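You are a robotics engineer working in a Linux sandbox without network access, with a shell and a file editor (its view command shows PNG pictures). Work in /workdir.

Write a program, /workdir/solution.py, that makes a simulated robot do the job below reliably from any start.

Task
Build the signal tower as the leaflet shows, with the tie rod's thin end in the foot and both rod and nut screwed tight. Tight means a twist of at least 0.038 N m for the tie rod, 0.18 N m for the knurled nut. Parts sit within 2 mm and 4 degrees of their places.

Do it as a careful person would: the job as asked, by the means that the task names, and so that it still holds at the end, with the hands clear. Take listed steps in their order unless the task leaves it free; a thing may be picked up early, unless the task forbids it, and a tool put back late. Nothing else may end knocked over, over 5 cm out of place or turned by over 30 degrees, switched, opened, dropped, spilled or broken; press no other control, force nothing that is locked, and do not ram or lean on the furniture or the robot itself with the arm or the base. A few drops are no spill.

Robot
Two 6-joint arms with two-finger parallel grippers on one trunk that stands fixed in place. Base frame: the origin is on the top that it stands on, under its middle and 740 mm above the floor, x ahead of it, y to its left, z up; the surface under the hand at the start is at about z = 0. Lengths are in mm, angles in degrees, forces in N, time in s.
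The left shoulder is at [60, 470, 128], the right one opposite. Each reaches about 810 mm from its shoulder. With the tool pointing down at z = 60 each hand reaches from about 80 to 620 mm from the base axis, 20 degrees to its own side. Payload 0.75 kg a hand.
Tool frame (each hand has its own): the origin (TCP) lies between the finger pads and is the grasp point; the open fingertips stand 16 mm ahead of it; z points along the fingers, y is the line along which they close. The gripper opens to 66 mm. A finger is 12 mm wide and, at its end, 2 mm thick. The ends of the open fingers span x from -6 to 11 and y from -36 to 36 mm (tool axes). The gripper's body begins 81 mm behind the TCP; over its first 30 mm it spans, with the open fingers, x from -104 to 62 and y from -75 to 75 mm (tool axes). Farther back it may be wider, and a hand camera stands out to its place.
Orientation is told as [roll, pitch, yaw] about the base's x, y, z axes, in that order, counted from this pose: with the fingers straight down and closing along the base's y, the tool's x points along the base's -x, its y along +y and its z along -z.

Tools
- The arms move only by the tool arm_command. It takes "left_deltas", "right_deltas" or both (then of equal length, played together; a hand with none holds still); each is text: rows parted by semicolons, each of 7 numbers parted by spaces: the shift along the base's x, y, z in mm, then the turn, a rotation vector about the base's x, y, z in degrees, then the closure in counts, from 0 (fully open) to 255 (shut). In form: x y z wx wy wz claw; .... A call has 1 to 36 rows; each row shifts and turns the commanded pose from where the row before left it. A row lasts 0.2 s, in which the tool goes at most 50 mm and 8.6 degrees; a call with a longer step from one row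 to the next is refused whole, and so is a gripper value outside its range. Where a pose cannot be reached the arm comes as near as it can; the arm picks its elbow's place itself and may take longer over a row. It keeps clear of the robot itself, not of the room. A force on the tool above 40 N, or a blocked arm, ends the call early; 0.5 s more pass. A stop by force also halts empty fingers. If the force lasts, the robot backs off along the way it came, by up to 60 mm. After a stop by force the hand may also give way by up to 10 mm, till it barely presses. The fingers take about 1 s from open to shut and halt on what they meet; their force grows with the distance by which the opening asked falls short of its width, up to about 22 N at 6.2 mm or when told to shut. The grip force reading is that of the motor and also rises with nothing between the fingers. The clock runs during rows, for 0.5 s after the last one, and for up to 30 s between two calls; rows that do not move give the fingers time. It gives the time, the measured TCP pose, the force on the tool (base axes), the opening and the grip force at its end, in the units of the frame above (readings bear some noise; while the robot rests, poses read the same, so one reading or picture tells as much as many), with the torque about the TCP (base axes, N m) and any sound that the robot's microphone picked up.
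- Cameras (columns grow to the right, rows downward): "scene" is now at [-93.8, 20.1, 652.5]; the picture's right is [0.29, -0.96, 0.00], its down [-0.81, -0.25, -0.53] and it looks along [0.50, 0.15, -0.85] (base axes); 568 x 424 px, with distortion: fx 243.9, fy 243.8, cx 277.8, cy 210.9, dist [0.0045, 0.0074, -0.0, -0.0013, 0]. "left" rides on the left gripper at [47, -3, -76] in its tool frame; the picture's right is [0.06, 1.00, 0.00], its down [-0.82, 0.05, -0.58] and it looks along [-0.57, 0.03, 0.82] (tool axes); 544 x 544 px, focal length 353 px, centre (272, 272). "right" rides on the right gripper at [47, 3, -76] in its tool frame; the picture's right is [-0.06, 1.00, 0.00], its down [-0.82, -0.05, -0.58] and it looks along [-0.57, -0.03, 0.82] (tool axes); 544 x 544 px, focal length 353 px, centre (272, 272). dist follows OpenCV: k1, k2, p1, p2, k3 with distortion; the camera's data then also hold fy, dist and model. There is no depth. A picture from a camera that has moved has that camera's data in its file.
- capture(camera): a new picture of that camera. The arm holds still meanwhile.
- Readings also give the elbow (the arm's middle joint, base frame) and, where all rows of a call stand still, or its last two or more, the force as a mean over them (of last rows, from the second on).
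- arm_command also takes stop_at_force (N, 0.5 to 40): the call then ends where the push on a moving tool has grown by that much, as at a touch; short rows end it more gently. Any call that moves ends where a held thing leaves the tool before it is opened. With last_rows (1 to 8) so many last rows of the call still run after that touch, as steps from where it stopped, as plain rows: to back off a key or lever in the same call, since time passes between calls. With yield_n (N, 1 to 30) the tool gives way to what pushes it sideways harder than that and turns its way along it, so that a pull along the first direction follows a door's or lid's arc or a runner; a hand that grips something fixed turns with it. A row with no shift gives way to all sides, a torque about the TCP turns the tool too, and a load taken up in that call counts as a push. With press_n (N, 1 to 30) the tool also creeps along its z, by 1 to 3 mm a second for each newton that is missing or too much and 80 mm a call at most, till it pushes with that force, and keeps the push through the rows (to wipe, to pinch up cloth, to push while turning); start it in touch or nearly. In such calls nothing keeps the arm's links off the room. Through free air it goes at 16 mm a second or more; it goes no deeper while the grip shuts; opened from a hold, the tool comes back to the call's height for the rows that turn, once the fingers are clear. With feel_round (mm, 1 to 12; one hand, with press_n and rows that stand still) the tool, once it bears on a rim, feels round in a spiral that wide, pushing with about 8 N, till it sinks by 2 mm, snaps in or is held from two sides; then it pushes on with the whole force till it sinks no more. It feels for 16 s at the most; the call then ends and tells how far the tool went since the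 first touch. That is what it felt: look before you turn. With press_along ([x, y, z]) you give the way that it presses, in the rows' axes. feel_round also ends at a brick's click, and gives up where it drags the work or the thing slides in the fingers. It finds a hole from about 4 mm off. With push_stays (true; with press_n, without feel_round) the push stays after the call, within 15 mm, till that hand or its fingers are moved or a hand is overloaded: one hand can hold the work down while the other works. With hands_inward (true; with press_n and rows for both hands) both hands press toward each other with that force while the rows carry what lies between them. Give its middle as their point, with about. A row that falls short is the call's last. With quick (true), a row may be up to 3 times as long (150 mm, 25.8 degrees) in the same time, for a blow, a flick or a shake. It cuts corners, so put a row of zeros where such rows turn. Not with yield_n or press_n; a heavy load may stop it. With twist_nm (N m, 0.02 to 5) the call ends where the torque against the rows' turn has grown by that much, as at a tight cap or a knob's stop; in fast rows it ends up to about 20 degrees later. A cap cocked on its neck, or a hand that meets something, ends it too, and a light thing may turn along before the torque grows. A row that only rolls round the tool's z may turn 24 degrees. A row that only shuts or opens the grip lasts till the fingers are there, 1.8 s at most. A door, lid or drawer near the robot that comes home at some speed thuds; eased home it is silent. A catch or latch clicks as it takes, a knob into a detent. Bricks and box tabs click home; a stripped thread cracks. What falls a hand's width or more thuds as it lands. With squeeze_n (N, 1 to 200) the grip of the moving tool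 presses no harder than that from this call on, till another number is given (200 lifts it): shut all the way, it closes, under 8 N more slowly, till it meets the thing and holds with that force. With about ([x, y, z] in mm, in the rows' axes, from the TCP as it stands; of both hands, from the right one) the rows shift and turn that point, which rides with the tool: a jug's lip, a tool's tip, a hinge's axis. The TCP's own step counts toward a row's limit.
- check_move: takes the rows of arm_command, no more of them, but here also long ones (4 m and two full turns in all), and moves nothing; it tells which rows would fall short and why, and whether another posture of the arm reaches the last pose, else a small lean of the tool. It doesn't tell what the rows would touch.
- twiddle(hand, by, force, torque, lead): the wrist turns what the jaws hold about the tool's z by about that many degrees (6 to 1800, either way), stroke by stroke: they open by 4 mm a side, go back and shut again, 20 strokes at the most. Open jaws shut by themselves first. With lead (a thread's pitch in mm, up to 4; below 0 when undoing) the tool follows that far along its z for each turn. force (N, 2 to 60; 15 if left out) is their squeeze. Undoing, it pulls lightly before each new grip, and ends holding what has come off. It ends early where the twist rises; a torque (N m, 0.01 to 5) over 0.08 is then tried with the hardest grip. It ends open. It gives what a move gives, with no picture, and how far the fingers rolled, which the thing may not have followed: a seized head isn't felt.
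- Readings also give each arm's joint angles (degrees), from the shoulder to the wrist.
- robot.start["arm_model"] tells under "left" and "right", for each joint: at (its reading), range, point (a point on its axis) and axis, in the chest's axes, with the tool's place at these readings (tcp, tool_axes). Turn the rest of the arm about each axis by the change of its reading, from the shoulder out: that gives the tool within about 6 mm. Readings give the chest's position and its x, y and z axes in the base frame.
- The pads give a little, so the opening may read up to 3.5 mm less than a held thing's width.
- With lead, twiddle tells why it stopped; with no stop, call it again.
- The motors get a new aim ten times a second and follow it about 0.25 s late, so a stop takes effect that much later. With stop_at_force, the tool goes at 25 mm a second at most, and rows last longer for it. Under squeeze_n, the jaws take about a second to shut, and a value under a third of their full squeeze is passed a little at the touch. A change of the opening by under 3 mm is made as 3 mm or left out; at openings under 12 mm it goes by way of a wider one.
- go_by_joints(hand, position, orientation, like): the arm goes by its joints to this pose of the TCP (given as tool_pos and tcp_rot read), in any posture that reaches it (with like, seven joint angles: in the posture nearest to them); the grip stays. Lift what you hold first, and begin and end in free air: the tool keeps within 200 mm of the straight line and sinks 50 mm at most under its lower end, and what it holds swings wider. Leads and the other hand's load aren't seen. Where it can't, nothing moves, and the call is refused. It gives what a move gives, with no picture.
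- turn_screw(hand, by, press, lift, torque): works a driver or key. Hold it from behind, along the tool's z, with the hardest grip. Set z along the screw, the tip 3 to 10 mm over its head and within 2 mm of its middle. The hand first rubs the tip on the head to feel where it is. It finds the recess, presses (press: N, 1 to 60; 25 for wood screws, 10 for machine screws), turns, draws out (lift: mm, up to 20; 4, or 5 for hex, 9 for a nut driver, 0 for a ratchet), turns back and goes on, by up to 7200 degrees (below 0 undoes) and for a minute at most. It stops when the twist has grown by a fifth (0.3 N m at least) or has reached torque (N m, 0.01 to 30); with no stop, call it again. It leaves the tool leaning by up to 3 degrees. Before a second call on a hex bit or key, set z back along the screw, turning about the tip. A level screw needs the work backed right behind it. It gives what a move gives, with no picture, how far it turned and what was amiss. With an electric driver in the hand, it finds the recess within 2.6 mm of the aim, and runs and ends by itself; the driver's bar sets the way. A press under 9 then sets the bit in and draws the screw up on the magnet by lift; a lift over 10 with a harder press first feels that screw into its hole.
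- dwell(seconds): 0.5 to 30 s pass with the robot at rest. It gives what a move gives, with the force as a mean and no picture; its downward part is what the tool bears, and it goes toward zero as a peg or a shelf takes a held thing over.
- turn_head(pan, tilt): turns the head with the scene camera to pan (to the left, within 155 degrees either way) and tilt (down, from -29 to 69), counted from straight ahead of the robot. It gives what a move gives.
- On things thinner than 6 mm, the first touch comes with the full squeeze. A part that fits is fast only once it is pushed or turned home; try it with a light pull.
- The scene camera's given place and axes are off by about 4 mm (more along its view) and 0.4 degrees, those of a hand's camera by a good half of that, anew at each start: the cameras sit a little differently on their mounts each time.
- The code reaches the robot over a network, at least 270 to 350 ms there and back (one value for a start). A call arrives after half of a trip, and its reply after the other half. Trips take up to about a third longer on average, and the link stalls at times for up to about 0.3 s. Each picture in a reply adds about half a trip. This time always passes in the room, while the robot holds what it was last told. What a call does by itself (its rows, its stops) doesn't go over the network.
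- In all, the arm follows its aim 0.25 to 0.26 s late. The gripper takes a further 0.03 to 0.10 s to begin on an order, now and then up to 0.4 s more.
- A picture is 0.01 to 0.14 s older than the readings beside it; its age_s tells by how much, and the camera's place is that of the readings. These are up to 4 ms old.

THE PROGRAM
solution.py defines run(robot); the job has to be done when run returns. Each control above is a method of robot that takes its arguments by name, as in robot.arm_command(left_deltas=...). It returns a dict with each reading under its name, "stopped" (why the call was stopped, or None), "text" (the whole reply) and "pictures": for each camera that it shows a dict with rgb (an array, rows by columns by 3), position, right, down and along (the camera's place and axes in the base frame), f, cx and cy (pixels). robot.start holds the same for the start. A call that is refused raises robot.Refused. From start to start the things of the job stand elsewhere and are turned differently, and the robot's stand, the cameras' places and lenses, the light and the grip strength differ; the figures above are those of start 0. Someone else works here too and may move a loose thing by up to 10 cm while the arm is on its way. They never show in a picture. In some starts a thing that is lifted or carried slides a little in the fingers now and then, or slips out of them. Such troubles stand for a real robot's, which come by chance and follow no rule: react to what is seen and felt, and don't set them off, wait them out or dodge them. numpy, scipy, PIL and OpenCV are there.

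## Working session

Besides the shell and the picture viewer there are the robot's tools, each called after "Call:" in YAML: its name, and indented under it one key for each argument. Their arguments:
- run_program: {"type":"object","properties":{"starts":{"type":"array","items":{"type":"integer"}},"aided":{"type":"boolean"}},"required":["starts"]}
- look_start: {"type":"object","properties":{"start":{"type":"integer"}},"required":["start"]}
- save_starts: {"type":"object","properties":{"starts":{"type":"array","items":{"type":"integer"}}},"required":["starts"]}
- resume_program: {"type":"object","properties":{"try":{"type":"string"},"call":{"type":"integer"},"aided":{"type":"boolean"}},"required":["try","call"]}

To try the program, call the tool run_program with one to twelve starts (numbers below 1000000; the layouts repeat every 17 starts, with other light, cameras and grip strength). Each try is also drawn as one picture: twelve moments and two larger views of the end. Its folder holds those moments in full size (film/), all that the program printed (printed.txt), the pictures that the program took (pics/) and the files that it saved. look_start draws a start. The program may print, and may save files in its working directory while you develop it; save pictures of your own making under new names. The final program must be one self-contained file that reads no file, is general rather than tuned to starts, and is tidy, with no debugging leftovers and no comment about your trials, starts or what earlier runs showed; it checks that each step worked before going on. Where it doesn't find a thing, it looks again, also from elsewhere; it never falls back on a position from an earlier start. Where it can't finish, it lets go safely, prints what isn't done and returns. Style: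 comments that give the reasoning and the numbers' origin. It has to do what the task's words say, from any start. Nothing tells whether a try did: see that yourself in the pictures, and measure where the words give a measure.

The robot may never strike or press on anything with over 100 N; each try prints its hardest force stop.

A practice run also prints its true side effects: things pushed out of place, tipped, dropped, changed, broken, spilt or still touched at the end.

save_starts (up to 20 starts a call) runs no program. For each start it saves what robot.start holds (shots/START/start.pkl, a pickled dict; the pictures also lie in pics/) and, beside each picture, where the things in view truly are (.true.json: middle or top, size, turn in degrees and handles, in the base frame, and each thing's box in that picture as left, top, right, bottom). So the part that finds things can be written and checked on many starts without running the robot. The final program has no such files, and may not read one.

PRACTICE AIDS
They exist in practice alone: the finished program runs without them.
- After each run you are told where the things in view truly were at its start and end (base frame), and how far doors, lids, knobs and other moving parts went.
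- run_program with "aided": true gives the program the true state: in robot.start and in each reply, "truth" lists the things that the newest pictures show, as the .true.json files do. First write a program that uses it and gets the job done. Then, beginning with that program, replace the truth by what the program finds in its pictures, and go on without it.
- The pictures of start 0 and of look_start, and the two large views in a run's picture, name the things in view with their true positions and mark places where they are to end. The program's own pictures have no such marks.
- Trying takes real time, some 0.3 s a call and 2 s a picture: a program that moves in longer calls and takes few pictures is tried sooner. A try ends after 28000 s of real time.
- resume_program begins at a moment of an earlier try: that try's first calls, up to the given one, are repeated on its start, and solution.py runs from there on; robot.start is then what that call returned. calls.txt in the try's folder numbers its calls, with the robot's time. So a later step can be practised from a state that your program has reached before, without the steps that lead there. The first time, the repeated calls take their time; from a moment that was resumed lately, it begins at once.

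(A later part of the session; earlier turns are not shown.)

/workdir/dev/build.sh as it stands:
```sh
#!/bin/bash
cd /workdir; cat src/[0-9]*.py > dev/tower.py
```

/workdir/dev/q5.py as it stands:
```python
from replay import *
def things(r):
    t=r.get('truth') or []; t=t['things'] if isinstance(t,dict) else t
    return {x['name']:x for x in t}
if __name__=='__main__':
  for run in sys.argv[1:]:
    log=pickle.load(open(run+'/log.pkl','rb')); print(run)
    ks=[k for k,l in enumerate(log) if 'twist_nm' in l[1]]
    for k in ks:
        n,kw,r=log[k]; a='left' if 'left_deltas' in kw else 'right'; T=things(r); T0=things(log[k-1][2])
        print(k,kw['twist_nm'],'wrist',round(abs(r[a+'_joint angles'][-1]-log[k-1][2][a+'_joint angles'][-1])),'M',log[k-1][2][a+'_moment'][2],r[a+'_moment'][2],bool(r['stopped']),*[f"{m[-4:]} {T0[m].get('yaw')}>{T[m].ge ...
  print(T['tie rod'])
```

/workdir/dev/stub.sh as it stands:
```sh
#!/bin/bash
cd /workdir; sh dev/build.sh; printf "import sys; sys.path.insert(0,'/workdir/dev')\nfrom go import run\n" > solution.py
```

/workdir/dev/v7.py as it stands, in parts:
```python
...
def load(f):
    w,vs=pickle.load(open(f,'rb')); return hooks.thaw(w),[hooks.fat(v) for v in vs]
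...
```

Call:
run_program:
  starts: [103,207,311,415,519,623,727,831]

```text
start 103: the program ran to its end; ended at 927 s after 489 calls; force stops 0; side effects: none; picture: runs/040_start103/film.png
truly, at the start (base frame, mm): buzzer middle [105.0, -297.0, 26.0], turned 37.0 degrees; white lamp tier middle [338.0, 148.0, 26.0], turned 173.0 degrees; blue lamp tier middle [194.0, -135.0, 26.0], turned -170.0 degrees; green lamp tier middle [99.0, 318.0, 26.0], turned 65.0 degrees; orange lamp tier middle [207.0, 284.0, 26.0], turned 143.0 degrees; red lamp tier middle [72.0, 212.0, 26.0], turned 149.0 degrees; tower cover middle [53.0, -123.0, 14.0], turned -169.0 degrees; tie rod middle [316.0, -158.0, 25.0], turned 0.0 degrees; knurled nut middle [188.0, -252.0, 17.0], turned 0.0 degrees
truly, at the end (base frame, mm): buzzer middle [165.0, 21.0, 74.0], turned -25.0 degrees; white lamp tier middle [164.0, 21.0, 100.0], turned 132.0 degrees; blue lamp tier middle [164.0, 21.0, 127.0], turned 180.0 degrees; green lamp tier middle [165.0, 21.0, 154.0], turned -156.0 degrees; orange lamp tier middle [165.0, 21.0, 181.0], turned -173.0 degrees; red lamp tier middle [165.0, 21.0, 208.0], turned -148.0 degrees; tower cover middle [165.0, 21.0, 228.0], turned 125.0 degrees; tie rod middle [164.0, 21.0, 150.0], turned -167.0 degrees; knurled nut middle [164.0, 21.0, 246.0], turned -131.0 degrees
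The tower is built.
The rod took a twist of 0.083 N m.
The nut took a twist of 0.263 N m.

start 207: the program ran to its end; ended at 912 s after 484 calls; force stops 0; side effects: none; picture: runs/040_start207/film.png
truly, at the start (base frame, mm): buzzer middle [193.0, -395.0, 26.0], turned 164.0 degrees; white lamp tier middle [391.0, -32.0, 26.0], turned 124.0 degrees; blue lamp tier middle [326.0, -291.0, 26.0], turned -112.0 degrees; green lamp tier middle [179.0, 148.0, 26.0], turned 135.0 degrees; orange lamp tier middle [342.0, 261.0, 21.0], turned 94.0 degrees; red lamp tier middle [240.0, 70.0, 26.0], turned -90.0 degrees; tower cover middle [173.0, 36.0, 19.0], turned 6.0 degrees; tie rod middle [416.0, -258.0, 25.0], turned 0.0 degrees; knurled nut middle [293.0, -363.0, 17.0], turned 147.0 degrees; tower foot middle [265.0, -80.0, 36.0], turned -90.0 degrees; tower kit board middle [310.0, -80.0, 13.0], turned -90.0 degrees; signal tower leaflet middle [577.0, -79.0, 133.0], turned -91.0 degrees
truly, at the end (base frame, mm): buzzer middle [266.0, -80.0, 74.0], turned 77.0 degrees; white lamp tier middle [266.0, -80.0, 100.0], turned 143.0 degrees; blue lamp tier middle [265.0, -80.0, 127.0], turned -133.0 degrees; green lamp tier middle [265.0, -81.0, 154.0], turned 168.0 degrees; orange lamp tier middle [265.0, -81.0, 181.0], turned 161.0 degrees; red lamp tier middle [265.0, -80.0, 208.0], turned -51.0 degrees; tower cover middle [266.0, -80.0, 228.0], turned 42.0 degrees; tie rod middle [265.0, -80.0, 150.0], turned -167.0 degrees; knurled nut middle [265.0, -80.0, 246.0], turned 117.0 degrees; tower foot middle [265.0, -80.0, 36.0], turned -91.0 degrees; tower kit board middle [310.0, -80.0, 13.0], turned -90.0 degrees
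Trying again: the fingers shut to 0 mm at the nut.
The tower is built.
The rod took a twist of 0.083 N m.
The nut took a twist of 0.245 N m.

start 311: the program ran to its end; ended at 1275 s after 793 calls; force stops 0; side effects: none; picture: runs/040_start311/film.png
truly, at the start (base frame, mm): buzzer middle [211.0, -193.0, 26.0], turned 89.0 degrees; white lamp tier middle [321.0, 170.0, 26.0], turned 10.0 degrees; blue lamp tier middle [436.0, 40.0, 26.0], turned 96.0 degrees; green lamp tier middle [176.0, 347.0, 26.0], turned 62.0 degrees; orange lamp tier middle [253.0, 286.0, 26.0], turned -93.0 degrees; red lamp tier middle [176.0, -38.0, 26.0], turned -94.0 degrees; tower cover middle [164.0, 190.0, 17.0], turned 166.0 degrees; tie rod middle [416.0, -108.0, 25.0], turned 0.0 degrees; knurled nut middle [468.0, -202.0, 13.0], turned -95.0 degrees; tower foot middle [265.0, 70.0, 36.0], turned -90.0 degrees; tower kit board middle [310.0, 70.0, 13.0], turned -90.0 degrees; signal tower leaflet middle [575.0, 70.0, 133.0], turned -90.0 degrees
truly, at the end (base frame, mm): buzzer middle [264.0, 69.0, 74.0], turned 55.0 degrees; white lamp tier middle [264.0, 69.0, 100.0], turned 14.0 degrees; blue lamp tier middle [264.0, 69.0, 127.0], turned 115.0 degrees; green lamp tier middle [264.0, 69.0, 154.0], turned -34.0 degrees; orange lamp tier middle [264.0, 69.0, 181.0], turned -147.0 degrees; red lamp tier middle [264.0, 69.0, 208.0], turned -131.0 degrees; tower cover middle [264.0, 68.0, 228.0], turned -126.0 degrees; tie rod middle [264.0, 69.0, 150.0], turned -175.0 degrees; knurled nut middle [264.0, 69.0, 246.0], turned -117.0 degrees; tower foot middle [264.0, 69.0, 36.0], turned -94.0 degrees; tower kit board middle [310.0, 70.0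, 13.0], turned -90.0 degrees
Trying again: the fingers have lost their hold of the rod.
The tower is built.
The rod took a twist of 0.049 N m.
The nut took a twist of 0.224 N m.

start 415: the program ran to its end; ended at 1047 s after 543 calls; force stops 0; side effects: none; picture: runs/040_start415/film.png
truly, at the start (base frame, mm): buzzer middle [131.0, -288.0, 26.0], turned -103.0 degrees; white lamp tier middle [305.0, 132.0, 26.0], turned -18.0 degrees; blue lamp tier middle [338.0, 5.0, 26.0], turned 179.0 degrees; green lamp tier middle [133.0, 320.0, 26.0], turned 135.0 degrees; orange lamp tier middle [308.0, 377.0, 17.0], turned 165.0 degrees; red lamp tier middle [145.0, 229.0, 26.0], turned 64.0 degrees; tower cover middle [180.0, -161.0, 19.0], turned 165.0 degrees; tie rod middle [366.0, -158.0, 25.0], turned 0.0 degrees; knurled nut middle [331.0, -248.0, 17.0], turned 95.0 degrees; tower kit board middle [260.0, 20.0, 13.0], turned -90.0 degrees; signal tower leaflet middle [529.0, 0.0, 133.0], turned -90.0 degrees; tower foot middle [215.0, 20.0, 36.0], turned -90.0 degrees
truly, at the end (base frame, mm): buzzer middle [215.0, 20.0, 74.0], turned -154.0 degrees; white lamp tier middle [215.0, 19.0, 100.0], turned -13.0 degrees; blue lamp tier middle [215.0, 20.0, 127.0], turned 164.0 degrees; green lamp tier middle [215.0, 20.0, 154.0], turned -151.0 degrees; orange lamp tier middle [216.0, 20.0, 181.0], turned 7.0 degrees; red lamp tier middle [215.0, 20.0, 208.0], turned 7.0 degrees; tower cover middle [215.0, 20.0, 228.0], turned 123.0 degrees; tie rod middle [215.0, 20.0, 150.0], turned -171.0 degrees; knurled nut middle [215.0, 20.0, 246.0], turned 178.0 degrees
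Trying again: the part slipped out of the fingers.
The tower is built.
The rod took a twist of 0.060 N m.
The nut took a twist of 0.257 N m.

start 519: the program ran to its end; ended at 911 s after 487 calls; force stops 0; side effects: none; picture: runs/040_start519/film.png
truly, at the start (base frame, mm): buzzer middle [146.0, -269.0, 26.0], turned 78.0 degrees; white lamp tier middle [274.0, 0.0, 26.0], turned -140.0 degrees; blue lamp tier middle [299.0, 94.0, 26.0], turned 52.0 degrees; green lamp tier middle [107.0, 308.0, 26.0], turned 74.0 degrees; orange lamp tier middle [301.0, 337.0, 26.0], turned 76.0 degrees; red lamp tier middle [93.0, 143.0, 26.0], turned 68.0 degrees; tower cover middle [98.0, -88.0, 19.0], turned 35.0 degrees; tie rod middle [316.0, -158.0, 25.0], turned 0.0 degrees; knurled nut middle [255.0, -261.0, 17.0], turned -27.0 degrees; signal tower leaflet middle [475.0, 38.0, 133.0], turned -91.0 degrees; tower kit board middle [210.0, 20.0, 13.0], turned -90.0 degrees; tower foot middle [165.0, 20.0, 36.0], turned -90.0 degrees
truly, at the end (base frame, mm): buzzer middle [164.0, 19.0, 74.0], turned 48.0 degrees; white lamp tier middle [163.0, 19.0, 100.0], turned -130.0 degrees; blue lamp tier middle [163.0, 19.0, 127.0], turned 36.0 degrees; green lamp tier middle [163.0, 19.0, 154.0], turned 179.0 degrees; orange lamp tier middle [163.0, 19.0, 181.0], turned 89.0 degrees; red lamp tier middle [163.0, 19.0, 208.0], turned 122.0 degrees; tower cover middle [163.0, 19.0, 228.0], turned -13.0 degrees; tie rod middle [163.0, 19.0, 150.0], turned -167.0 degrees; knurled nut middle [164.0, 19.0, 246.0], turned -87.0 degrees; signal tower leaflet middle [475.0, 38.0, 133.0], turned -91.0 degrees
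The tower is built.
The rod took a twist of 0.070 N m.
The nut took a twist of 0.250 N m.

start 623: the program ran to its end; ended at 957 s after 492 calls; force stops 0; side effects: none; picture: runs/040_start623/film.png
truly, at the start (base frame, mm): buzzer middle [189.0, -280.0, 26.0], turned -32.0 degrees; white lamp tier middle [325.0, 188.0, 26.0], turned -174.0 degrees; blue lamp tier middle [362.0, -169.0, 26.0], turned 76.0 degrees; green lamp tier middle [198.0, 194.0, 26.0], turned -47.0 degrees; orange lamp tier middle [288.0, 307.0, 21.0], turned 12.0 degrees; red lamp tier middle [241.0, 100.0, 26.0], turned -113.0 degrees; tower cover middle [161.0, 94.0, 16.0], turned -111.0 degrees; tie rod middle [416.0, -208.0, 25.0], turned 0.0 degrees; knurled nut middle [268.0, -338.0, 17.0], turned -119.0 degrees; tower foot middle [265.0, -30.0, 36.0], turned -90.0 degrees; tower kit board middle [310.0, -30.0, 13.0], turned -90.0 degrees; signal tower leaflet middle [567.0, -30.0, 133.0], turned -90.0 degrees
truly, at the end (base frame, mm): buzzer middle [266.0, -31.0, 74.0], turned 106.0 degrees; white lamp tier middle [266.0, -31.0, 100.0], turned -171.0 degrees; blue lamp tier middle [266.0, -31.0, 127.0], turned 103.0 degrees; green lamp tier middle [266.0, -32.0, 154.0], turned 9.0 degrees; orange lamp tier middle [265.0, -31.0, 181.0], turned -152.0 degrees; red lamp tier middle [265.0, -31.0, 208.0], turned -159.0 degrees; tower cover middle [265.0, -32.0, 228.0], turned -19.0 degrees; tie rod middle [266.0, -31.0, 150.0], turned -168.0 degrees; knurled nut middle [266.0, -31.0, 246.0], turned 142.0 degrees
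The tower is built.
The rod took a twist of 0.084 N m.
The nut took a twist of 0.271 N m.

start 727: the program ran to its end; ended at 1245 s after 647 calls; force stops 0; side effects: none; picture: runs/040_start727/film.png
truly, at the start (base frame, mm): buzzer middle [230.0, -215.0, 26.0], turned 27.0 degrees; white lamp tier middle [378.0, 37.0, 26.0], turned -14.0 degrees; blue lamp tier middle [397.0, 161.0, 26.0], turned -101.0 degrees; green lamp tier middle [214.0, 352.0, 26.0], turned -52.0 degrees; orange lamp tier middle [416.0, 345.0, 26.0], turned -49.0 degrees; red lamp tier middle [197.0, 246.0, 26.0], turned -105.0 degrees; tower cover middle [178.0, -83.0, 19.0], turned -103.0 degrees; tie rod middle [416.0, -108.0, 25.0], turned 0.0 degrees; knurled nut middle [296.0, -226.0, 17.0], turned 116.0 degrees; tower foot middle [265.0, 70.0, 36.0], turned -90.0 degrees; tower kit board middle [310.0, 70.0, 13.0], turned -90.0 degrees; signal tower leaflet middle [572.0, 77.0, 133.0], turned -91.0 degrees
truly, at the end (base frame, mm): buzzer middle [265.0, 65.0, 74.0], turned 48.0 degrees; white lamp tier middle [265.0, 65.0, 100.0], turned -9.0 degrees; blue lamp tier middle [265.0, 65.0, 127.0], turned -141.0 degrees; green lamp tier middle [264.0, 65.0, 154.0], turned 52.0 degrees; orange lamp tier middle [264.0, 65.0, 181.0], turned -76.0 degrees; red lamp tier middle [264.0, 65.0, 208.0], turned -58.0 degrees; tower cover middle [264.0, 65.0, 228.0], turned -127.0 degrees; tie rod middle [264.0, 65.0, 150.0], turned -177.0 degrees; knurled nut middle [264.0, 65.0, 246.0], turned 81.0 degrees; tower foot middle [264.0, 65.0, 36.0], turned -97.0 degrees; tower kit board middle [310.0, 70.0, 13.0], turned -90.0 degrees; signal tower leaflet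 middle [572.0, 77.0, 133.0], turned -91.0 degrees
Trying again: the part slipped out of the fingers.
Trying again: the buzzer did not go down the rod.
Trying again: the buzzer has slid too far in the fingers.
Trying again: the part slipped out of the fingers.
Trying again: the green did not go down the rod.
Trying again: the fingers shut to 0 mm at the nut.
The tower is built.
The rod took a twist of 0.094 N m.
The nut took a twist of 0.244 N m.

start 831: the program ran to its end; ended at 987 s after 550 calls; force stops 0; side effects: none; picture: runs/040_start831/film.png
truly, at the start (base frame, mm): buzzer middle [216.0, -331.0, 26.0], turned 19.0 degrees; white lamp tier middle [362.0, 111.0, 26.0], turned -166.0 degrees; blue lamp tier middle [408.0, -40.0, 26.0], turned 7.0 degrees; green lamp tier middle [92.0, 150.0, 17.0], turned 28.0 degrees; orange lamp tier middle [253.0, 250.0, 26.0], turned -115.0 degrees; red lamp tier middle [198.0, 92.0, 26.0], turned 87.0 degrees; tower cover middle [67.0, -167.0, 10.0], turned 158.0 degrees; tie rod middle [416.0, -208.0, 25.0], turned 0.0 degrees; knurled nut middle [274.0, -261.0, 17.0], turned 84.0 degrees; tower foot middle [265.0, -30.0, 36.0], turned -90.0 degrees; tower kit board middle [310.0, -30.0, 13.0], turned -90.0 degrees; signal tower leaflet middle [575.0, -30.0, 133.0], turned -90.0 degrees
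truly, at the end (base frame, mm): buzzer middle [266.0, -31.0, 74.0], turned 171.0 degrees; white lamp tier middle [266.0, -31.0, 100.0], turned -171.0 degrees; blue lamp tier middle [266.0, -31.0, 127.0], turned -8.0 degrees; green lamp tier middle [266.0, -31.0, 154.0], turned 62.0 degrees; orange lamp tier middle [266.0, -31.0, 181.0], turned -43.0 degrees; red lamp tier middle [266.0, -31.0, 208.0], turned 127.0 degrees; tower cover middle [266.0, -31.0, 228.0], turned 81.0 degrees; tie rod middle [266.0, -31.0, 150.0], turned 175.0 degrees; knurled nut middle [266.0, -31.0, 246.0], turned -50.0 degrees
Trying again: the white did not go down the rod.
The tower is built.
The rod took a twist of 0.060 N m.
The nut took a twist of 0.246 N m.
```

```bash
cd /workdir; cp solution.py dev/solution_v1.py; head -c 600 runs/040_start311/calls.txt; echo; awk 'NR>100 && NR<480' runs/040_start311/calls.txt | cut -c1-150 | awk '{n=gsub(/;/,";"); print}' | sed -n '1,12p'; ls runs/040_start311 runs/040_start311/pics | head -30
```

```text
1 1.6 s go_by_joints
2 4.2 s arm_command
3 5.2 s go_by_joints
4 6.2 s go_by_joints
5 9.3 s arm_command
6 10.4 s go_by_joints
7 11.8 s turn_head
8 12.1 s capture
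9 15.2 s arm_command
10 16.2 s go_by_joints
11 17.5 s dwell
12 17.8 s capture
13 21.3 s arm_command
14 22.3 s go_by_joints
15 23.6 s dwell
16 23.9 s capture
17 27.5 s arm_command
18 28.5 s go_by_joints
19 29.8 s dwell
20 30.1 s capture
21 33.2 s arm_command
22 34.2 s go_by_joints
23 35.5 s dwell
24 35.8 s capture
25 39.6 s arm_command
26 40.7 s go_by_joints
27 42.0 s dwell
28 42.3 s capture
29 45.7 s arm_command
30 46.7 s go_by_joints

101 179.5 s capture
102 181.5 s arm_command
103 182.7 s arm_command
104 183.9 s arm_command
105 185.1 s arm_command
106 186.3 s arm_command
107 187.5 s arm_command
108 188.7 s arm_command
109 190.0 s dwell
110 190.3 s capture
111 191.9 s dwell
112 192.2 s capture
runs/040_start311:
calls.txt
film
film.png
pics
printed.txt
solution.py

runs/040_start311/pics:
000_left.json
000_left.png
000_right.json
000_right.png
000_scene.json
000_scene.png
010_scene.json
010_scene.png
015_left.json
015_left.png
020_left.json
020_left.png
025_left.json
025_left.png
030_left.json
030_left.png
035_left.json
035_left.png
040_left.json
040_left.png
045_left.json
```

View /workdir/runs/040_start727/film.png

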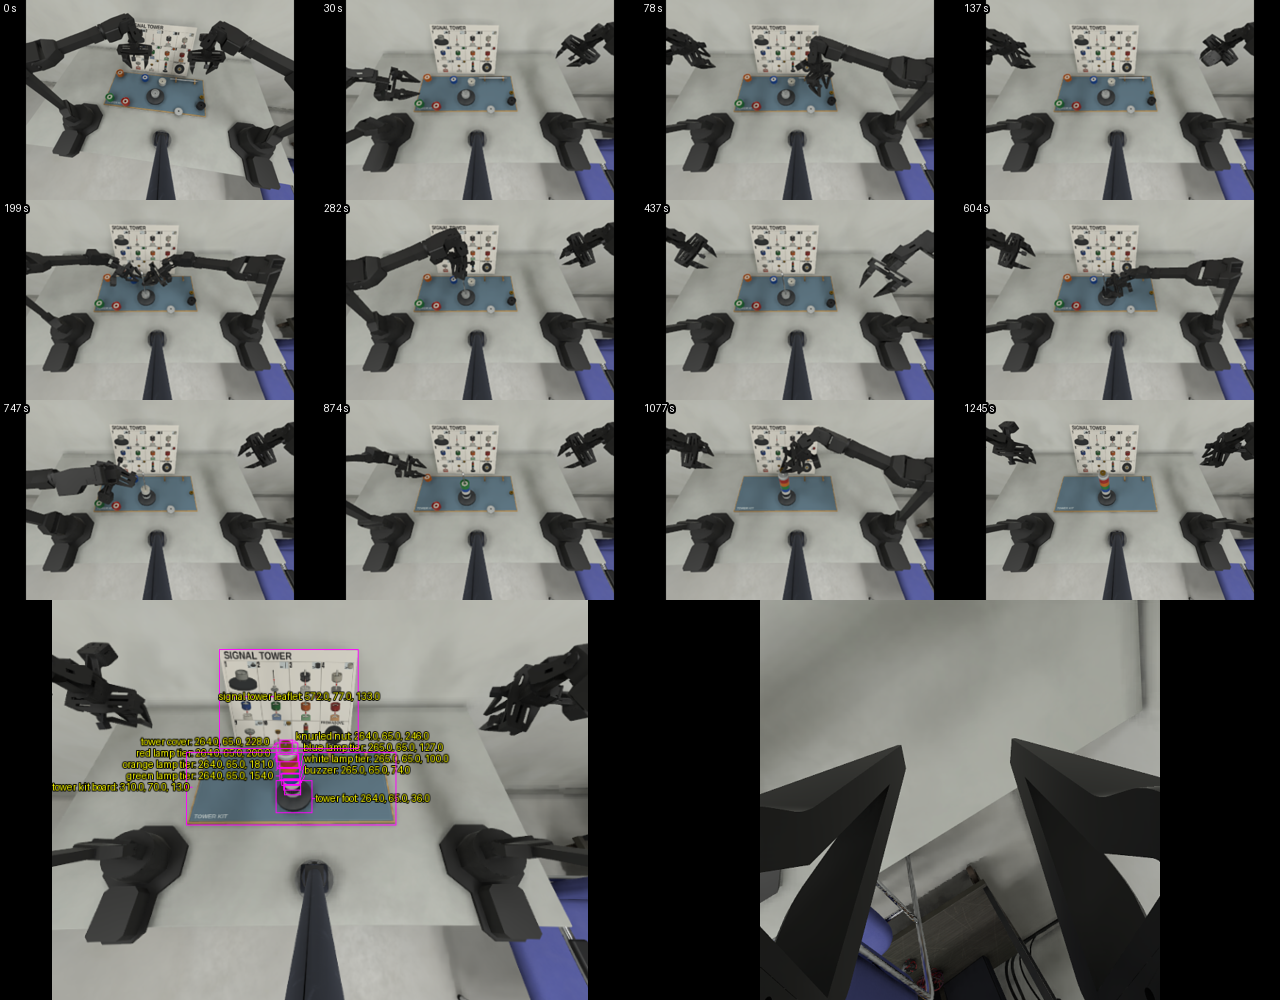

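```bash
cd /workdir; ls shots/5 shots/5/pics; python3 - <<'EOF'
import json,glob,cv2,numpy as np
tiles=[]
for s in list(range(17))+[1005,20010,300016]:
    f=glob.glob(f'shots/{s}/pics/*scene.png')[0]; t=json.load(open(f.replace('.png','.true.json'))); t=t['things'] if isinstance(t,dict) else t
    im=cv2.imread(f); b=[x for x in t if 'leaflet' in x['name']]
    if b:
        k=[k for k in b[0] if 'box' in k][0]; l,tp,r,bt=[int(v) for v in b[0][k]]; im=im[max(tp,0):bt,max(l,0):r]
    tiles.append(cv2.resize(im,(320,240),interpolation=cv2.INTER_CUBIC))
cv2.imwrite('dev/leaf_all.png',np.vstack([np.hstack(tiles[i:i+5]) for i in range(0,20,5)]))
EOF
ls dev/*.png | grep -i leaf
```

```text
shots/5:
pics
start.pkl

shots/5/pics:
000_left.json
000_left.png
000_left.true.json
000_right.json
000_right.png
000_right.true.json
000_scene.json
000_scene.png
000_scene.true.json
dev/leaf_all.png
```

View /workdir/dev/leaf_all.png

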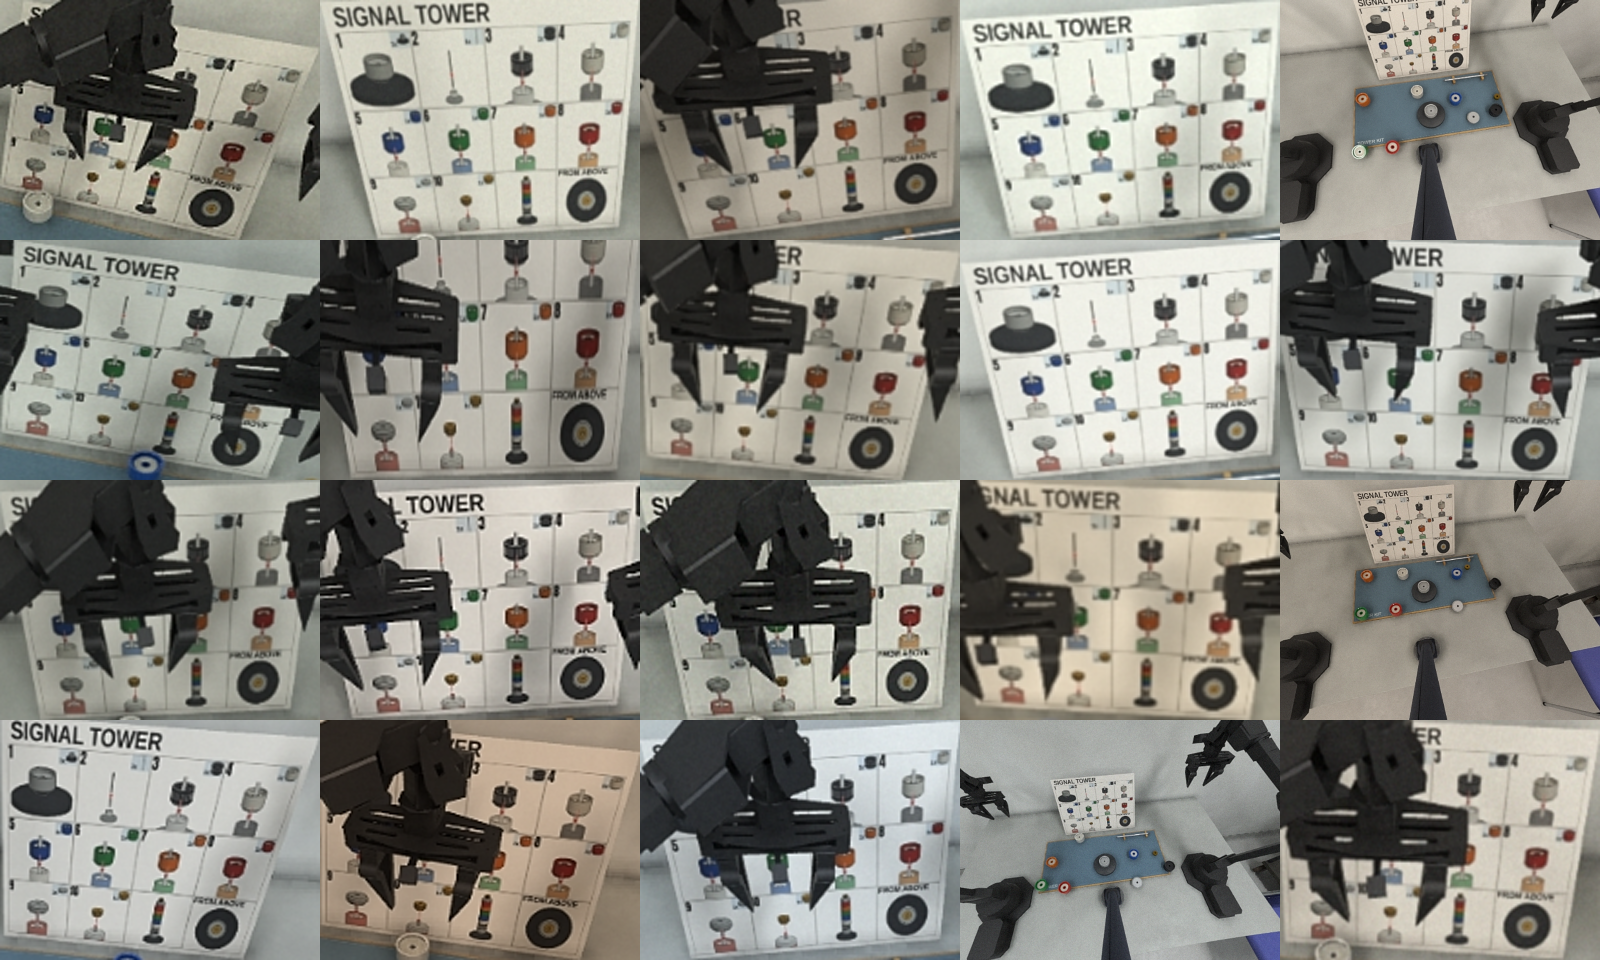

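```bash
cd /workdir; sh dev/stub.sh; cat solution.py
```

```text
import sys; sys.path.insert(0,'/workdir/dev')
from go import run
```

Call:
run_program:
  starts: [311,727,831,53,55,57,63,65]
  aided: true

```text
start 311: the program ran to its end; ended at 1246 s after 711 calls; force stops 0; side effects: none; picture: runs/041_start311/film.png
truly, at the start (base frame, mm): buzzer middle [211.0, -193.0, 26.0], turned 89.0 degrees; white lamp tier middle [321.0, 170.0, 26.0], turned 10.0 degrees; blue lamp tier middle [436.0, 40.0, 26.0], turned 96.0 degrees; green lamp tier middle [176.0, 347.0, 26.0], turned 62.0 degrees; orange lamp tier middle [253.0, 286.0, 26.0], turned -93.0 degrees; red lamp tier middle [176.0, -38.0, 26.0], turned -94.0 degrees; tower cover middle [164.0, 190.0, 17.0], turned 166.0 degrees; tie rod middle [416.0, -108.0, 25.0], turned 0.0 degrees; knurled nut middle [468.0, -202.0, 13.0], turned -95.0 degrees; tower foot middle [265.0, 70.0, 36.0], turned -90.0 degrees; tower kit board middle [310.0, 70.0, 13.0], turned -90.0 degrees; signal tower leaflet middle [575.0, 70.0, 133.0], turned -90.0 degrees
truly, at the end (base frame, mm): buzzer middle [265.0, 70.0, 74.0], turned 101.0 degrees; white lamp tier middle [264.0, 71.0, 100.0], turned 7.0 degrees; blue lamp tier middle [264.0, 70.0, 127.0], turned 115.0 degrees; green lamp tier middle [265.0, 71.0, 154.0], turned -44.0 degrees; orange lamp tier middle [265.0, 70.0, 181.0], turned -150.0 degrees; red lamp tier middle [265.0, 70.0, 208.0], turned -131.0 degrees; tower cover middle [265.0, 70.0, 228.0], turned -121.0 degrees; tie rod middle [265.0, 70.0, 150.0], turned -170.0 degrees; knurled nut middle [265.0, 70.0, 246.0], turned -117.0 degrees; tower foot middle [265.0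, 70.0, 36.0], turned -91.0 degrees; tower kit board middle [310.0, 70.0, 13.0], turned -90.0 degrees
Trying again: the buzzer did not go down the rod.
Trying again: the buzzer did not go down the rod.
Trying again: the buzzer has slid too far in the fingers.
Trying again: the buzzer did not go down the rod.
END 9 {'rod': np.float64(0.046), 'nut': np.float64(0.236)} 1246.3 cpu 99

start 727: the program ran to its end; ended at 980 s after 502 calls; force stops 0; side effects: none; picture: runs/041_start727/film.png
truly, at the start (base frame, mm): buzzer middle [230.0, -215.0, 26.0], turned 27.0 degrees; white lamp tier middle [378.0, 37.0, 26.0], turned -14.0 degrees; blue lamp tier middle [397.0, 161.0, 26.0], turned -101.0 degrees; green lamp tier middle [214.0, 352.0, 26.0], turned -52.0 degrees; orange lamp tier middle [416.0, 345.0, 26.0], turned -49.0 degrees; red lamp tier middle [197.0, 246.0, 26.0], turned -105.0 degrees; tower cover middle [178.0, -83.0, 19.0], turned -103.0 degrees; tie rod middle [416.0, -108.0, 25.0], turned 0.0 degrees; knurled nut middle [296.0, -226.0, 17.0], turned 116.0 degrees; tower foot middle [265.0, 70.0, 36.0], turned -90.0 degrees; tower kit board middle [310.0, 70.0, 13.0], turned -90.0 degrees; signal tower leaflet middle [572.0, 77.0, 133.0], turned -91.0 degrees
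truly, at the end (base frame, mm): buzzer middle [265.0, 70.0, 74.0], turned -33.0 degrees; white lamp tier middle [266.0, 70.0, 100.0], turned -9.0 degrees; blue lamp tier middle [266.0, 69.0, 127.0], turned -125.0 degrees; green lamp tier middle [265.0, 69.0, 154.0], turned -66.0 degrees; orange lamp tier middle [265.0, 70.0, 181.0], turned -96.0 degrees; red lamp tier middle [265.0, 70.0, 208.0], turned -60.0 degrees; tower cover middle [265.0, 70.0, 228.0], turned -151.0 degrees; tie rod middle [265.0, 70.0, 150.0], turned -170.0 degrees; knurled nut middle [265.0, 70.0, 246.0], turned -17.0 degrees; tower foot middle [265.0, 70.0, 36.0], turned -91.0 degrees; tower kit board middle [310.0, 70.0, 13.0], turned -90.0 degrees; signal tower leaflet middle [572.0, 77.0, 133.0], turned -91.0 degrees
Trying again: the white did not go down the rod.
Trying again: the part slipped out of the fingers.
END 9 {'rod': np.float64(0.105), 'nut': np.float64(0.246)} 979.8 cpu 77

start 831: the program ran to its end; ended at 991 s after 577 calls; force stops 0; side effects: none; picture: runs/041_start831/film.png
truly, at the start (base frame, mm): buzzer middle [216.0, -331.0, 26.0], turned 19.0 degrees; white lamp tier middle [362.0, 111.0, 26.0], turned -166.0 degrees; blue lamp tier middle [408.0, -40.0, 26.0], turned 7.0 degrees; green lamp tier middle [92.0, 150.0, 17.0], turned 28.0 degrees; orange lamp tier middle [253.0, 250.0, 26.0], turned -115.0 degrees; red lamp tier middle [198.0, 92.0, 26.0], turned 87.0 degrees; tower cover middle [67.0, -167.0, 10.0], turned 158.0 degrees; tie rod middle [416.0, -208.0, 25.0], turned 0.0 degrees; knurled nut middle [274.0, -261.0, 17.0], turned 84.0 degrees; tower foot middle [265.0, -30.0, 36.0], turned -90.0 degrees; tower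 kit board middle [310.0, -30.0, 13.0], turned -90.0 degrees; signal tower leaflet middle [575.0, -30.0, 133.0], turned -90.0 degrees
truly, at the end (base frame, mm): buzzer middle [266.0, -36.0, 74.0], turned -119.0 degrees; white lamp tier middle [266.0, -37.0, 100.0], turned 180.0 degrees; blue lamp tier middle [266.0, -37.0, 127.0], turned -17.0 degrees; green lamp tier middle [266.0, -37.0, 154.0], turned 52.0 degrees; orange lamp tier middle [266.0, -36.0, 181.0], turned -70.0 degrees; red lamp tier middle [266.0, -36.0, 208.0], turned 116.0 degrees; tower cover middle [266.0, -35.0, 228.0], turned 172.0 degrees; tie rod middle [266.0, -36.0, 150.0], turned 170.0 degrees; knurled nut middle [266.0, -36.0, 246.0], turned 83.0 degrees
END 9 {'rod': np.float64(0.085), 'nut': np.float64(0.243)} 990.5 cpu 66

start 53: the program ran to its end; ended at 1008 s after 572 calls; force stops 0; side effects: none; picture: runs/041_start53/film.png
truly, at the start (base frame, mm): buzzer middle [88.0, -304.0, 26.0], turned 50.0 degrees; white lamp tier middle [295.0, 99.0, 26.0], turned 57.0 degrees; blue lamp tier middle [243.0, -147.0, 26.0], turned 149.0 degrees; green lamp tier middle [111.0, 146.0, 26.0], turned 12.0 degrees; orange lamp tier middle [247.0, 197.0, 26.0], turned 178.0 degrees; red lamp tier middle [113.0, 287.0, 26.0], turned 101.0 degrees; tower cover middle [107.0, -167.0, 19.0], turned -143.0 degrees; tie rod middle [316.0, -208.0, 25.0], turned 0.0 degrees; knurled nut middle [170.0, 62.0, 17.0], turned 166.0 degrees; signal tower leaflet middle [475.0, -30.0, 133.0], turned -90.0 degrees; tower kit board middle [210.0, -30.0, 13.0], turned -90.0 degrees; tower foot middle [165.0, -30.0, 36.0], turned -90.0 degrees
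truly, at the end (base frame, mm): buzzer middle [166.0, -31.0, 74.0], turned -71.0 degrees; white lamp tier middle [166.0, -31.0, 100.0], turned 97.0 degrees; blue lamp tier middle [166.0, -31.0, 127.0], turned 139.0 degrees; green lamp tier middle [166.0, -31.0, 154.0], turned 36.0 degrees; orange lamp tier middle [166.0, -31.0, 181.0], turned -169.0 degrees; red lamp tier middle [166.0, -31.0, 208.0], turned -166.0 degrees; tower cover middle [165.0, -31.0, 228.0], turned 160.0 degrees; knurled nut middle [166.0, -31.0, 246.0], turned 141.0 degrees
END 9 {'rod': np.float64(0.06), 'nut': np.float64(0.252)} 1008.2 cpu 67

start 55: the program ran to its end; ended at 991 s after 537 calls; force stops 0; side effects: none; picture: runs/041_start55/film.png
truly, at the start (base frame, mm): buzzer middle [137.0, -294.0, 26.0], turned 81.0 degrees; white lamp tier middle [274.0, 14.0, 26.0], turned -7.0 degrees; blue lamp tier middle [215.0, -141.0, 26.0], turned 38.0 degrees; green lamp tier middle [57.0, 253.0, 22.0], turned -152.0 degrees; orange lamp tier middle [272.0, 242.0, 26.0], turned 159.0 degrees; red lamp tier middle [55.0, 133.0, 22.0], turned -98.0 degrees; tower cover middle [124.0, -198.0, 19.0], turned 15.0 degrees; tie rod middle [316.0, -208.0, 25.0], turned 0.0 degrees; knurled nut middle [201.0, -322.0, 17.0], turned 51.0 degrees
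truly, at the end (base frame, mm): buzzer middle [166.0, -32.0, 74.0], turned 178.0 degrees; white lamp tier middle [166.0, -32.0, 100.0], turned -16.0 degrees; blue lamp tier middle [166.0, -32.0, 127.0], turned 14.0 degrees; green lamp tier middle [166.0, -32.0, 154.0], turned -96.0 degrees; orange lamp tier middle [166.0, -32.0, 181.0], turned 172.0 degrees; red lamp tier middle [166.0, -32.0, 208.0], turned -34.0 degrees; tower cover middle [166.0, -31.0, 228.0], turned -34.0 degrees; tie rod middle [166.0, -32.0, 150.0], turned 176.0 degrees; knurled nut middle [166.0, -32.0, 246.0], turned -82.0 degrees
Trying again: the blue did not go down the rod.
END 9 {'rod': np.float64(0.061), 'nut': np.float64(0.253)} 990.4 cpu 69

start 57: the program ran to its end; ended at 1167 s after 658 calls; force stops 0; side effects: none; picture: runs/041_start57/film.png
truly, at the start (base frame, mm): buzzer middle [151.0, -256.0, 21.0], turned 173.0 degrees; white lamp tier middle [321.0, -101.0, 26.0], turned 69.0 degrees; blue lamp tier middle [372.0, 72.0, 26.0], turned 107.0 degrees; green lamp tier middle [149.0, 244.0, 21.0], turned 117.0 degrees; orange lamp tier middle [411.0, 362.0, 18.0], turned 89.0 degrees; red lamp tier middle [202.0, 143.0, 26.0], turned -54.0 degrees; tower cover middle [186.0, -147.0, 19.0], turned 35.0 degrees; tie rod middle [416.0, -158.0, 25.0], turned 0.0 degrees; knurled nut middle [302.0, -310.0, 10.0], turned -160.0 degrees; tower foot middle [265.0, 20.0, 36.0], turned -90.0 degrees; tower kit board middle [310.0, 20.0, 13.0], turned -90.0 degrees; signal tower leaflet middle [575.0, 22.0, 133.0], turned -89.0 degrees
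truly, at the end (base frame, mm): buzzer middle [264.0, 20.0, 74.0], turned 118.0 degrees; white lamp tier middle [264.0, 20.0, 100.0], turned 69.0 degrees; blue lamp tier middle [264.0, 19.0, 127.0], turned 96.0 degrees; green lamp tier middle [264.0, 20.0, 154.0], turned -162.0 degrees; orange lamp tier middle [264.0, 20.0, 181.0], turned 57.0 degrees; red lamp tier middle [264.0, 20.0, 208.0], turned -17.0 degrees; tower cover middle [263.0, 20.0, 228.0], turned -14.0 degrees; tie rod middle [264.0, 20.0, 150.0], turned -172.0 degrees; knurled nut middle [264.0, 20.0, 246.0], turned -107.0 degrees
Trying again: the part slipped out of the fingers.
Trying again: the cover did not go down the rod.
END 9 {'rod': np.float64(0.04), 'nut': np.float64(0.241)} 1167.0 cpu 75

start 63: the program ran to its end; ended at 1057 s after 597 calls; force stops 0; side effects: none; picture: runs/041_start63/film.png
truly, at the start (base frame, mm): buzzer middle [106.0, -265.0, 26.0], turned 112.0 degrees; white lamp tier middle [335.0, 104.0, 26.0], turned 82.0 degrees; blue lamp tier middle [237.0, -105.0, 26.0], turned 59.0 degrees; green lamp tier middle [92.0, 240.0, 26.0], turned 12.0 degrees; orange lamp tier middle [222.0, 245.0, 26.0], turned 42.0 degrees; red lamp tier middle [80.0, 162.0, 26.0], turned -111.0 degrees; tower cover middle [154.0, -82.0, 19.0], turned -167.0 degrees; tie rod middle [316.0, -158.0, 25.0], turned 0.0 degrees; knurled nut middle [203.0, -226.0, 17.0], turned -54.0 degrees; tower kit board middle [210.0, 20.0, 13.0], turned -90.0 degrees; tower foot middle [165.0, 20.0, 36.0], turned -90.0 degrees; signal tower leaflet middle [483.0, 8.0, 133.0], turned -90.0 degrees
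truly, at the end (base frame, mm): buzzer middle [165.0, 21.0, 74.0], turned 56.0 degrees; white lamp tier middle [165.0, 21.0, 100.0], turned 41.0 degrees; blue lamp tier middle [165.0, 20.0, 127.0], turned 70.0 degrees; green lamp tier middle [164.0, 20.0, 154.0], turned 46.0 degrees; orange lamp tier middle [164.0, 21.0, 181.0], turned 55.0 degrees; red lamp tier middle [165.0, 21.0, 208.0], turned -62.0 degrees; tower cover middle [165.0, 21.0, 228.0], turned 171.0 degrees; tie rod middle [165.0, 21.0, 150.0], turned -165.0 degrees; knurled nut middle [165.0, 21.0, 246.0], turned -146.0 degrees
END 9 {'rod': np.float64(0.045), 'nut': np.float64(0.257)} 1057.0 cpu 67

start 65: the program ran to its end; ended at 1043 s after 597 calls; force stops 0; side effects: none; picture: runs/041_start65/film.png
truly, at the start (base frame, mm): buzzer middle [239.0, -361.0, 23.0], turned 11.0 degrees; white lamp tier middle [370.0, 56.0, 26.0], turned -153.0 degrees; blue lamp tier middle [324.0, -198.0, 26.0], turned -7.0 degrees; green lamp tier middle [197.0, 243.0, 26.0], turned -19.0 degrees; orange lamp tier middle [386.0, 222.0, 26.0], turned -61.0 degrees; red lamp tier middle [189.0, 102.0, 26.0], turned -77.0 degrees; tower cover middle [163.0, -162.0, 16.0], turned 115.0 degrees; tie rod middle [416.0, -208.0, 25.0], turned 0.0 degrees; knurled nut middle [359.0, -262.0, 17.0], turned 8.0 degrees; signal tower leaflet middle [568.0, -18.0, 133.0], turned -92.0 degrees; tower foot middle [265.0, -30.0, 36.0], turned -90.0 degrees; tower kit board middle [310.0, -30.0, 13.0], turned -90.0 degrees
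truly, at the end (base frame, mm): buzzer middle [265.0, -30.0, 74.0], turned 144.0 degrees; white lamp tier middle [265.0, -30.0, 100.0], turned -143.0 degrees; blue lamp tier middle [265.0, -30.0, 127.0], turned -12.0 degrees; green lamp tier middle [265.0, -30.0, 154.0], turned 20.0 degrees; orange lamp tier middle [265.0, -30.0, 181.0], turned -78.0 degrees; red lamp tier middle [265.0, -30.0, 208.0], turned -40.0 degrees; tower cover middle [265.0, -30.0, 228.0], turned 43.0 degrees; tie rod middle [265.0, -30.0, 150.0], turned -166.0 degrees; knurled nut middle [265.0, -30.0, 246.0], turned -55.0 degrees
END 9 {'rod': np.float64(0.05), 'nut': np.float64(0.222)} 1042.6 cpu 66
```

```bash
cd /workdir; python3 dev/audit.py 041; sed -n '/CHECKPOINT rod/,/CHECKPOINT buzzer/p' runs/041_start311/trace.txt | grep -v "^ \|^$\|Traceback" | cut -c1-150
```

```text
041_start311 grip 23 {'rod': 2160, 'nut': 2192} moved [] foot -91.0 [(' slip', '0.055', 42, 49), (' slip', '0.053', 44, 49), (' drop', '0.051', 197, 22)]
041_start53 grip 27 {'rod': 2160, 'nut': 2200} moved [] foot None [(' slip', '0.046', 46, 49), ('', '0.04', 55, 33), ('', '0.035', 251, 21)]
041_start55 grip 30 {'rod': 2175, 'nut': 2204} moved [(396, 'cover', 27), (397, 'cover', 45)] foot None [('', '0.054', 90, 37), ('', '0.048', 253, 23)]
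041_start57 grip 27 {'rod': 2161, 'nut': 2251} moved [(429, 'red', 6)] foot None [(' slip', '0.051', 35, 49), (' slip', '0.052', 47, 49), ('', '0.054', 241, 30)]
041_start63 grip 25 {'rod': 2160, 'nut': 2203} moved [] foot None [(' slip', '0.052', 51, 49), (' slip', '0.051', 39, 49), ('', '0.051', 257, 23)]
041_start65 grip 26 {'rod': 2160, 'nut': 2194} moved [(296, 'buzzer', 67), (297, 'buzzer', 7)] foot None [(' slip', '0.039', 62, 49), (' slip', '0.039', 45, 49), (' drop', '0.038', 174, 24)]
041_start727 grip 34 {'rod': 2160, 'nut': 2207} moved [(275, 'green', 62), (276, 'green', 79)] foot -91.0 [('', '0.066', 104, 9), ('', '0.063', 246, 24)]
041_start831 grip 34 {'rod': 2175, 'nut': 2492} moved [] foot None [('', '0.038', 82, 16), (' slip', '0.039', 31, 49), ('', '0.037', 243, 34)]
[297 472] ==== CHECKPOINT rod
[304 483] confirm buzzer 0.92 [-0.   0.3  0.3] True
[304 483] found buzzer [ -98.9 -262.9   25.7] 1
[307 492] take buzzer [-0.7 -1.6  0.6] 47.3 [ 33.2  11.3 132.2  59.7  59.9  44.8]
[313 502] held 0.49 [ 0.3  0.9 -0.3  2.3  3.9 -0.1]
[313 502] tower 0.75 [ 0.2  0.2 -0.1] [-0.  -0.1]
[313 502] rod top [-0.2  0.1  0. ]
[314 505] lower 253 [-1.2 -1.6 -0.7] [1.4, 1.4, -0.8] None
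[315 506] lower 246 [-1.8 -0.5 -0.5] [-0.6, -1.8, -0.7] None
[317 510] lower 233 [ 0.5 -0.8  9.2] [5.1, 3.0, 5.5] None
tower.Failed: the buzzer did not go down the rod
[324 518] held 0.61 [-8.6 -0.5 -0.1 -1.8 17.6 -0.5]
[324 518] tower 0.74 [ 0.3 -0.2 -0.2] [ 0. -0.]
[324 518] rod top [-0.3 -0.  -0. ]
[325 521] lower 253 [-1.5  0.5 -0.9] [-2.6, -5.3, -3.1] None
[326 523] lower 246 [-0.5  0.2 -0.4] [4.4, 9.5, 4.2] None
[327 525] lower 233 [-1.2 -0.7 12.4] [3.4, 7.4, 7.3] None
tower.Failed: the buzzer did not go down the rod
[330 527] held 0.87 [  6.9  -0.    0.7  -0.1 -15.1   0.1]
[338 544] found buzzer [ -48.9 -251.8   25.5] 0
tower.Failed: the buzzer has slid too far in the fingers
[343 550] found buzzer [ -49.3 -252.1   26.2] 2
[347 561] found red [-134.2 -107.8   25. ] 0
[355 581] found orange [-57.3 216.   26.2] 0
[355 581] found white [ 10.6 100.1  25.8] 0
[355 581] found cover [-146.1  119.9   17.8] 25
[361 597] found blue [125.7 -30.3  25.5] 1
[365 604] found nut [ 158.5 -272.3   11.3] 89
[371 617] found green [-134.   277.    25.2] 1
[377 628] confirm buzzer 0.89 [ 0.3  0.4 -0.5] True
[377 628] found buzzer [ -49.1 -251.7   25.7] 0
[380 636] take buzzer [ 0.5 -1.5 -0.3] 46.8 [ 29.5  14.5 127.2  63.2  58.3  48.8]
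[386 646] held 0.8 [ 1.2 -0.2  0.2  0.  -1.9 -0. ]
[386 646] tower 0.76 [-0.3  0.1 -0. ] [ 0.  -0.1]
[386 646] rod top [-0.   0.1  0. ]
[387 648] lower 253 [ 0.9 -0.5 -1.1] [3.3, 6.4, 2.4] None
[388 650] lower 246 [0.4 0.6 2.7] [3.6, 5.4, 1.5] None
[390 653] lower 233 [-1.6  0.7  8.4] [4.5, 5.0, 3.5] None
tower.Failed: the buzzer did not go down the rod
[397 662] held 0.76 [ 0.1 -0.  -0.  -0.1 -0.1 -0. ]
[397 662] tower 0.68 [0.  0.1 0.2] [ 0. -0.]
[397 662] rod top [-0.2 -0.1  0. ]
[398 664] lower 253 [-0.4 -0.5  0. ] [3.4, 6.5, 2.5] None
[399 665] lower 246 [-0.5  0.5  0.7] [2.9, 5.7, 1.4] None
[400 667] lower 233 [ 0.1 -0.2 -0.4] [3.7, 6.1, 1.5] None
[401 676] lower 56 [-0.2  0.5  2.8] [1.0, -1.2, 2.0] None
[402 678] lower 45 [-0.   0.1  6.6] [-2.7, -8.9, 9.2] None
[406 682] tower 0.56 [ 0.1  0.  -0.4] [ 0.  -0.1]
[406 682] seated buzzer 0.5 0.42 True
[406 682] ==== CHECKPOINT buzzer
```

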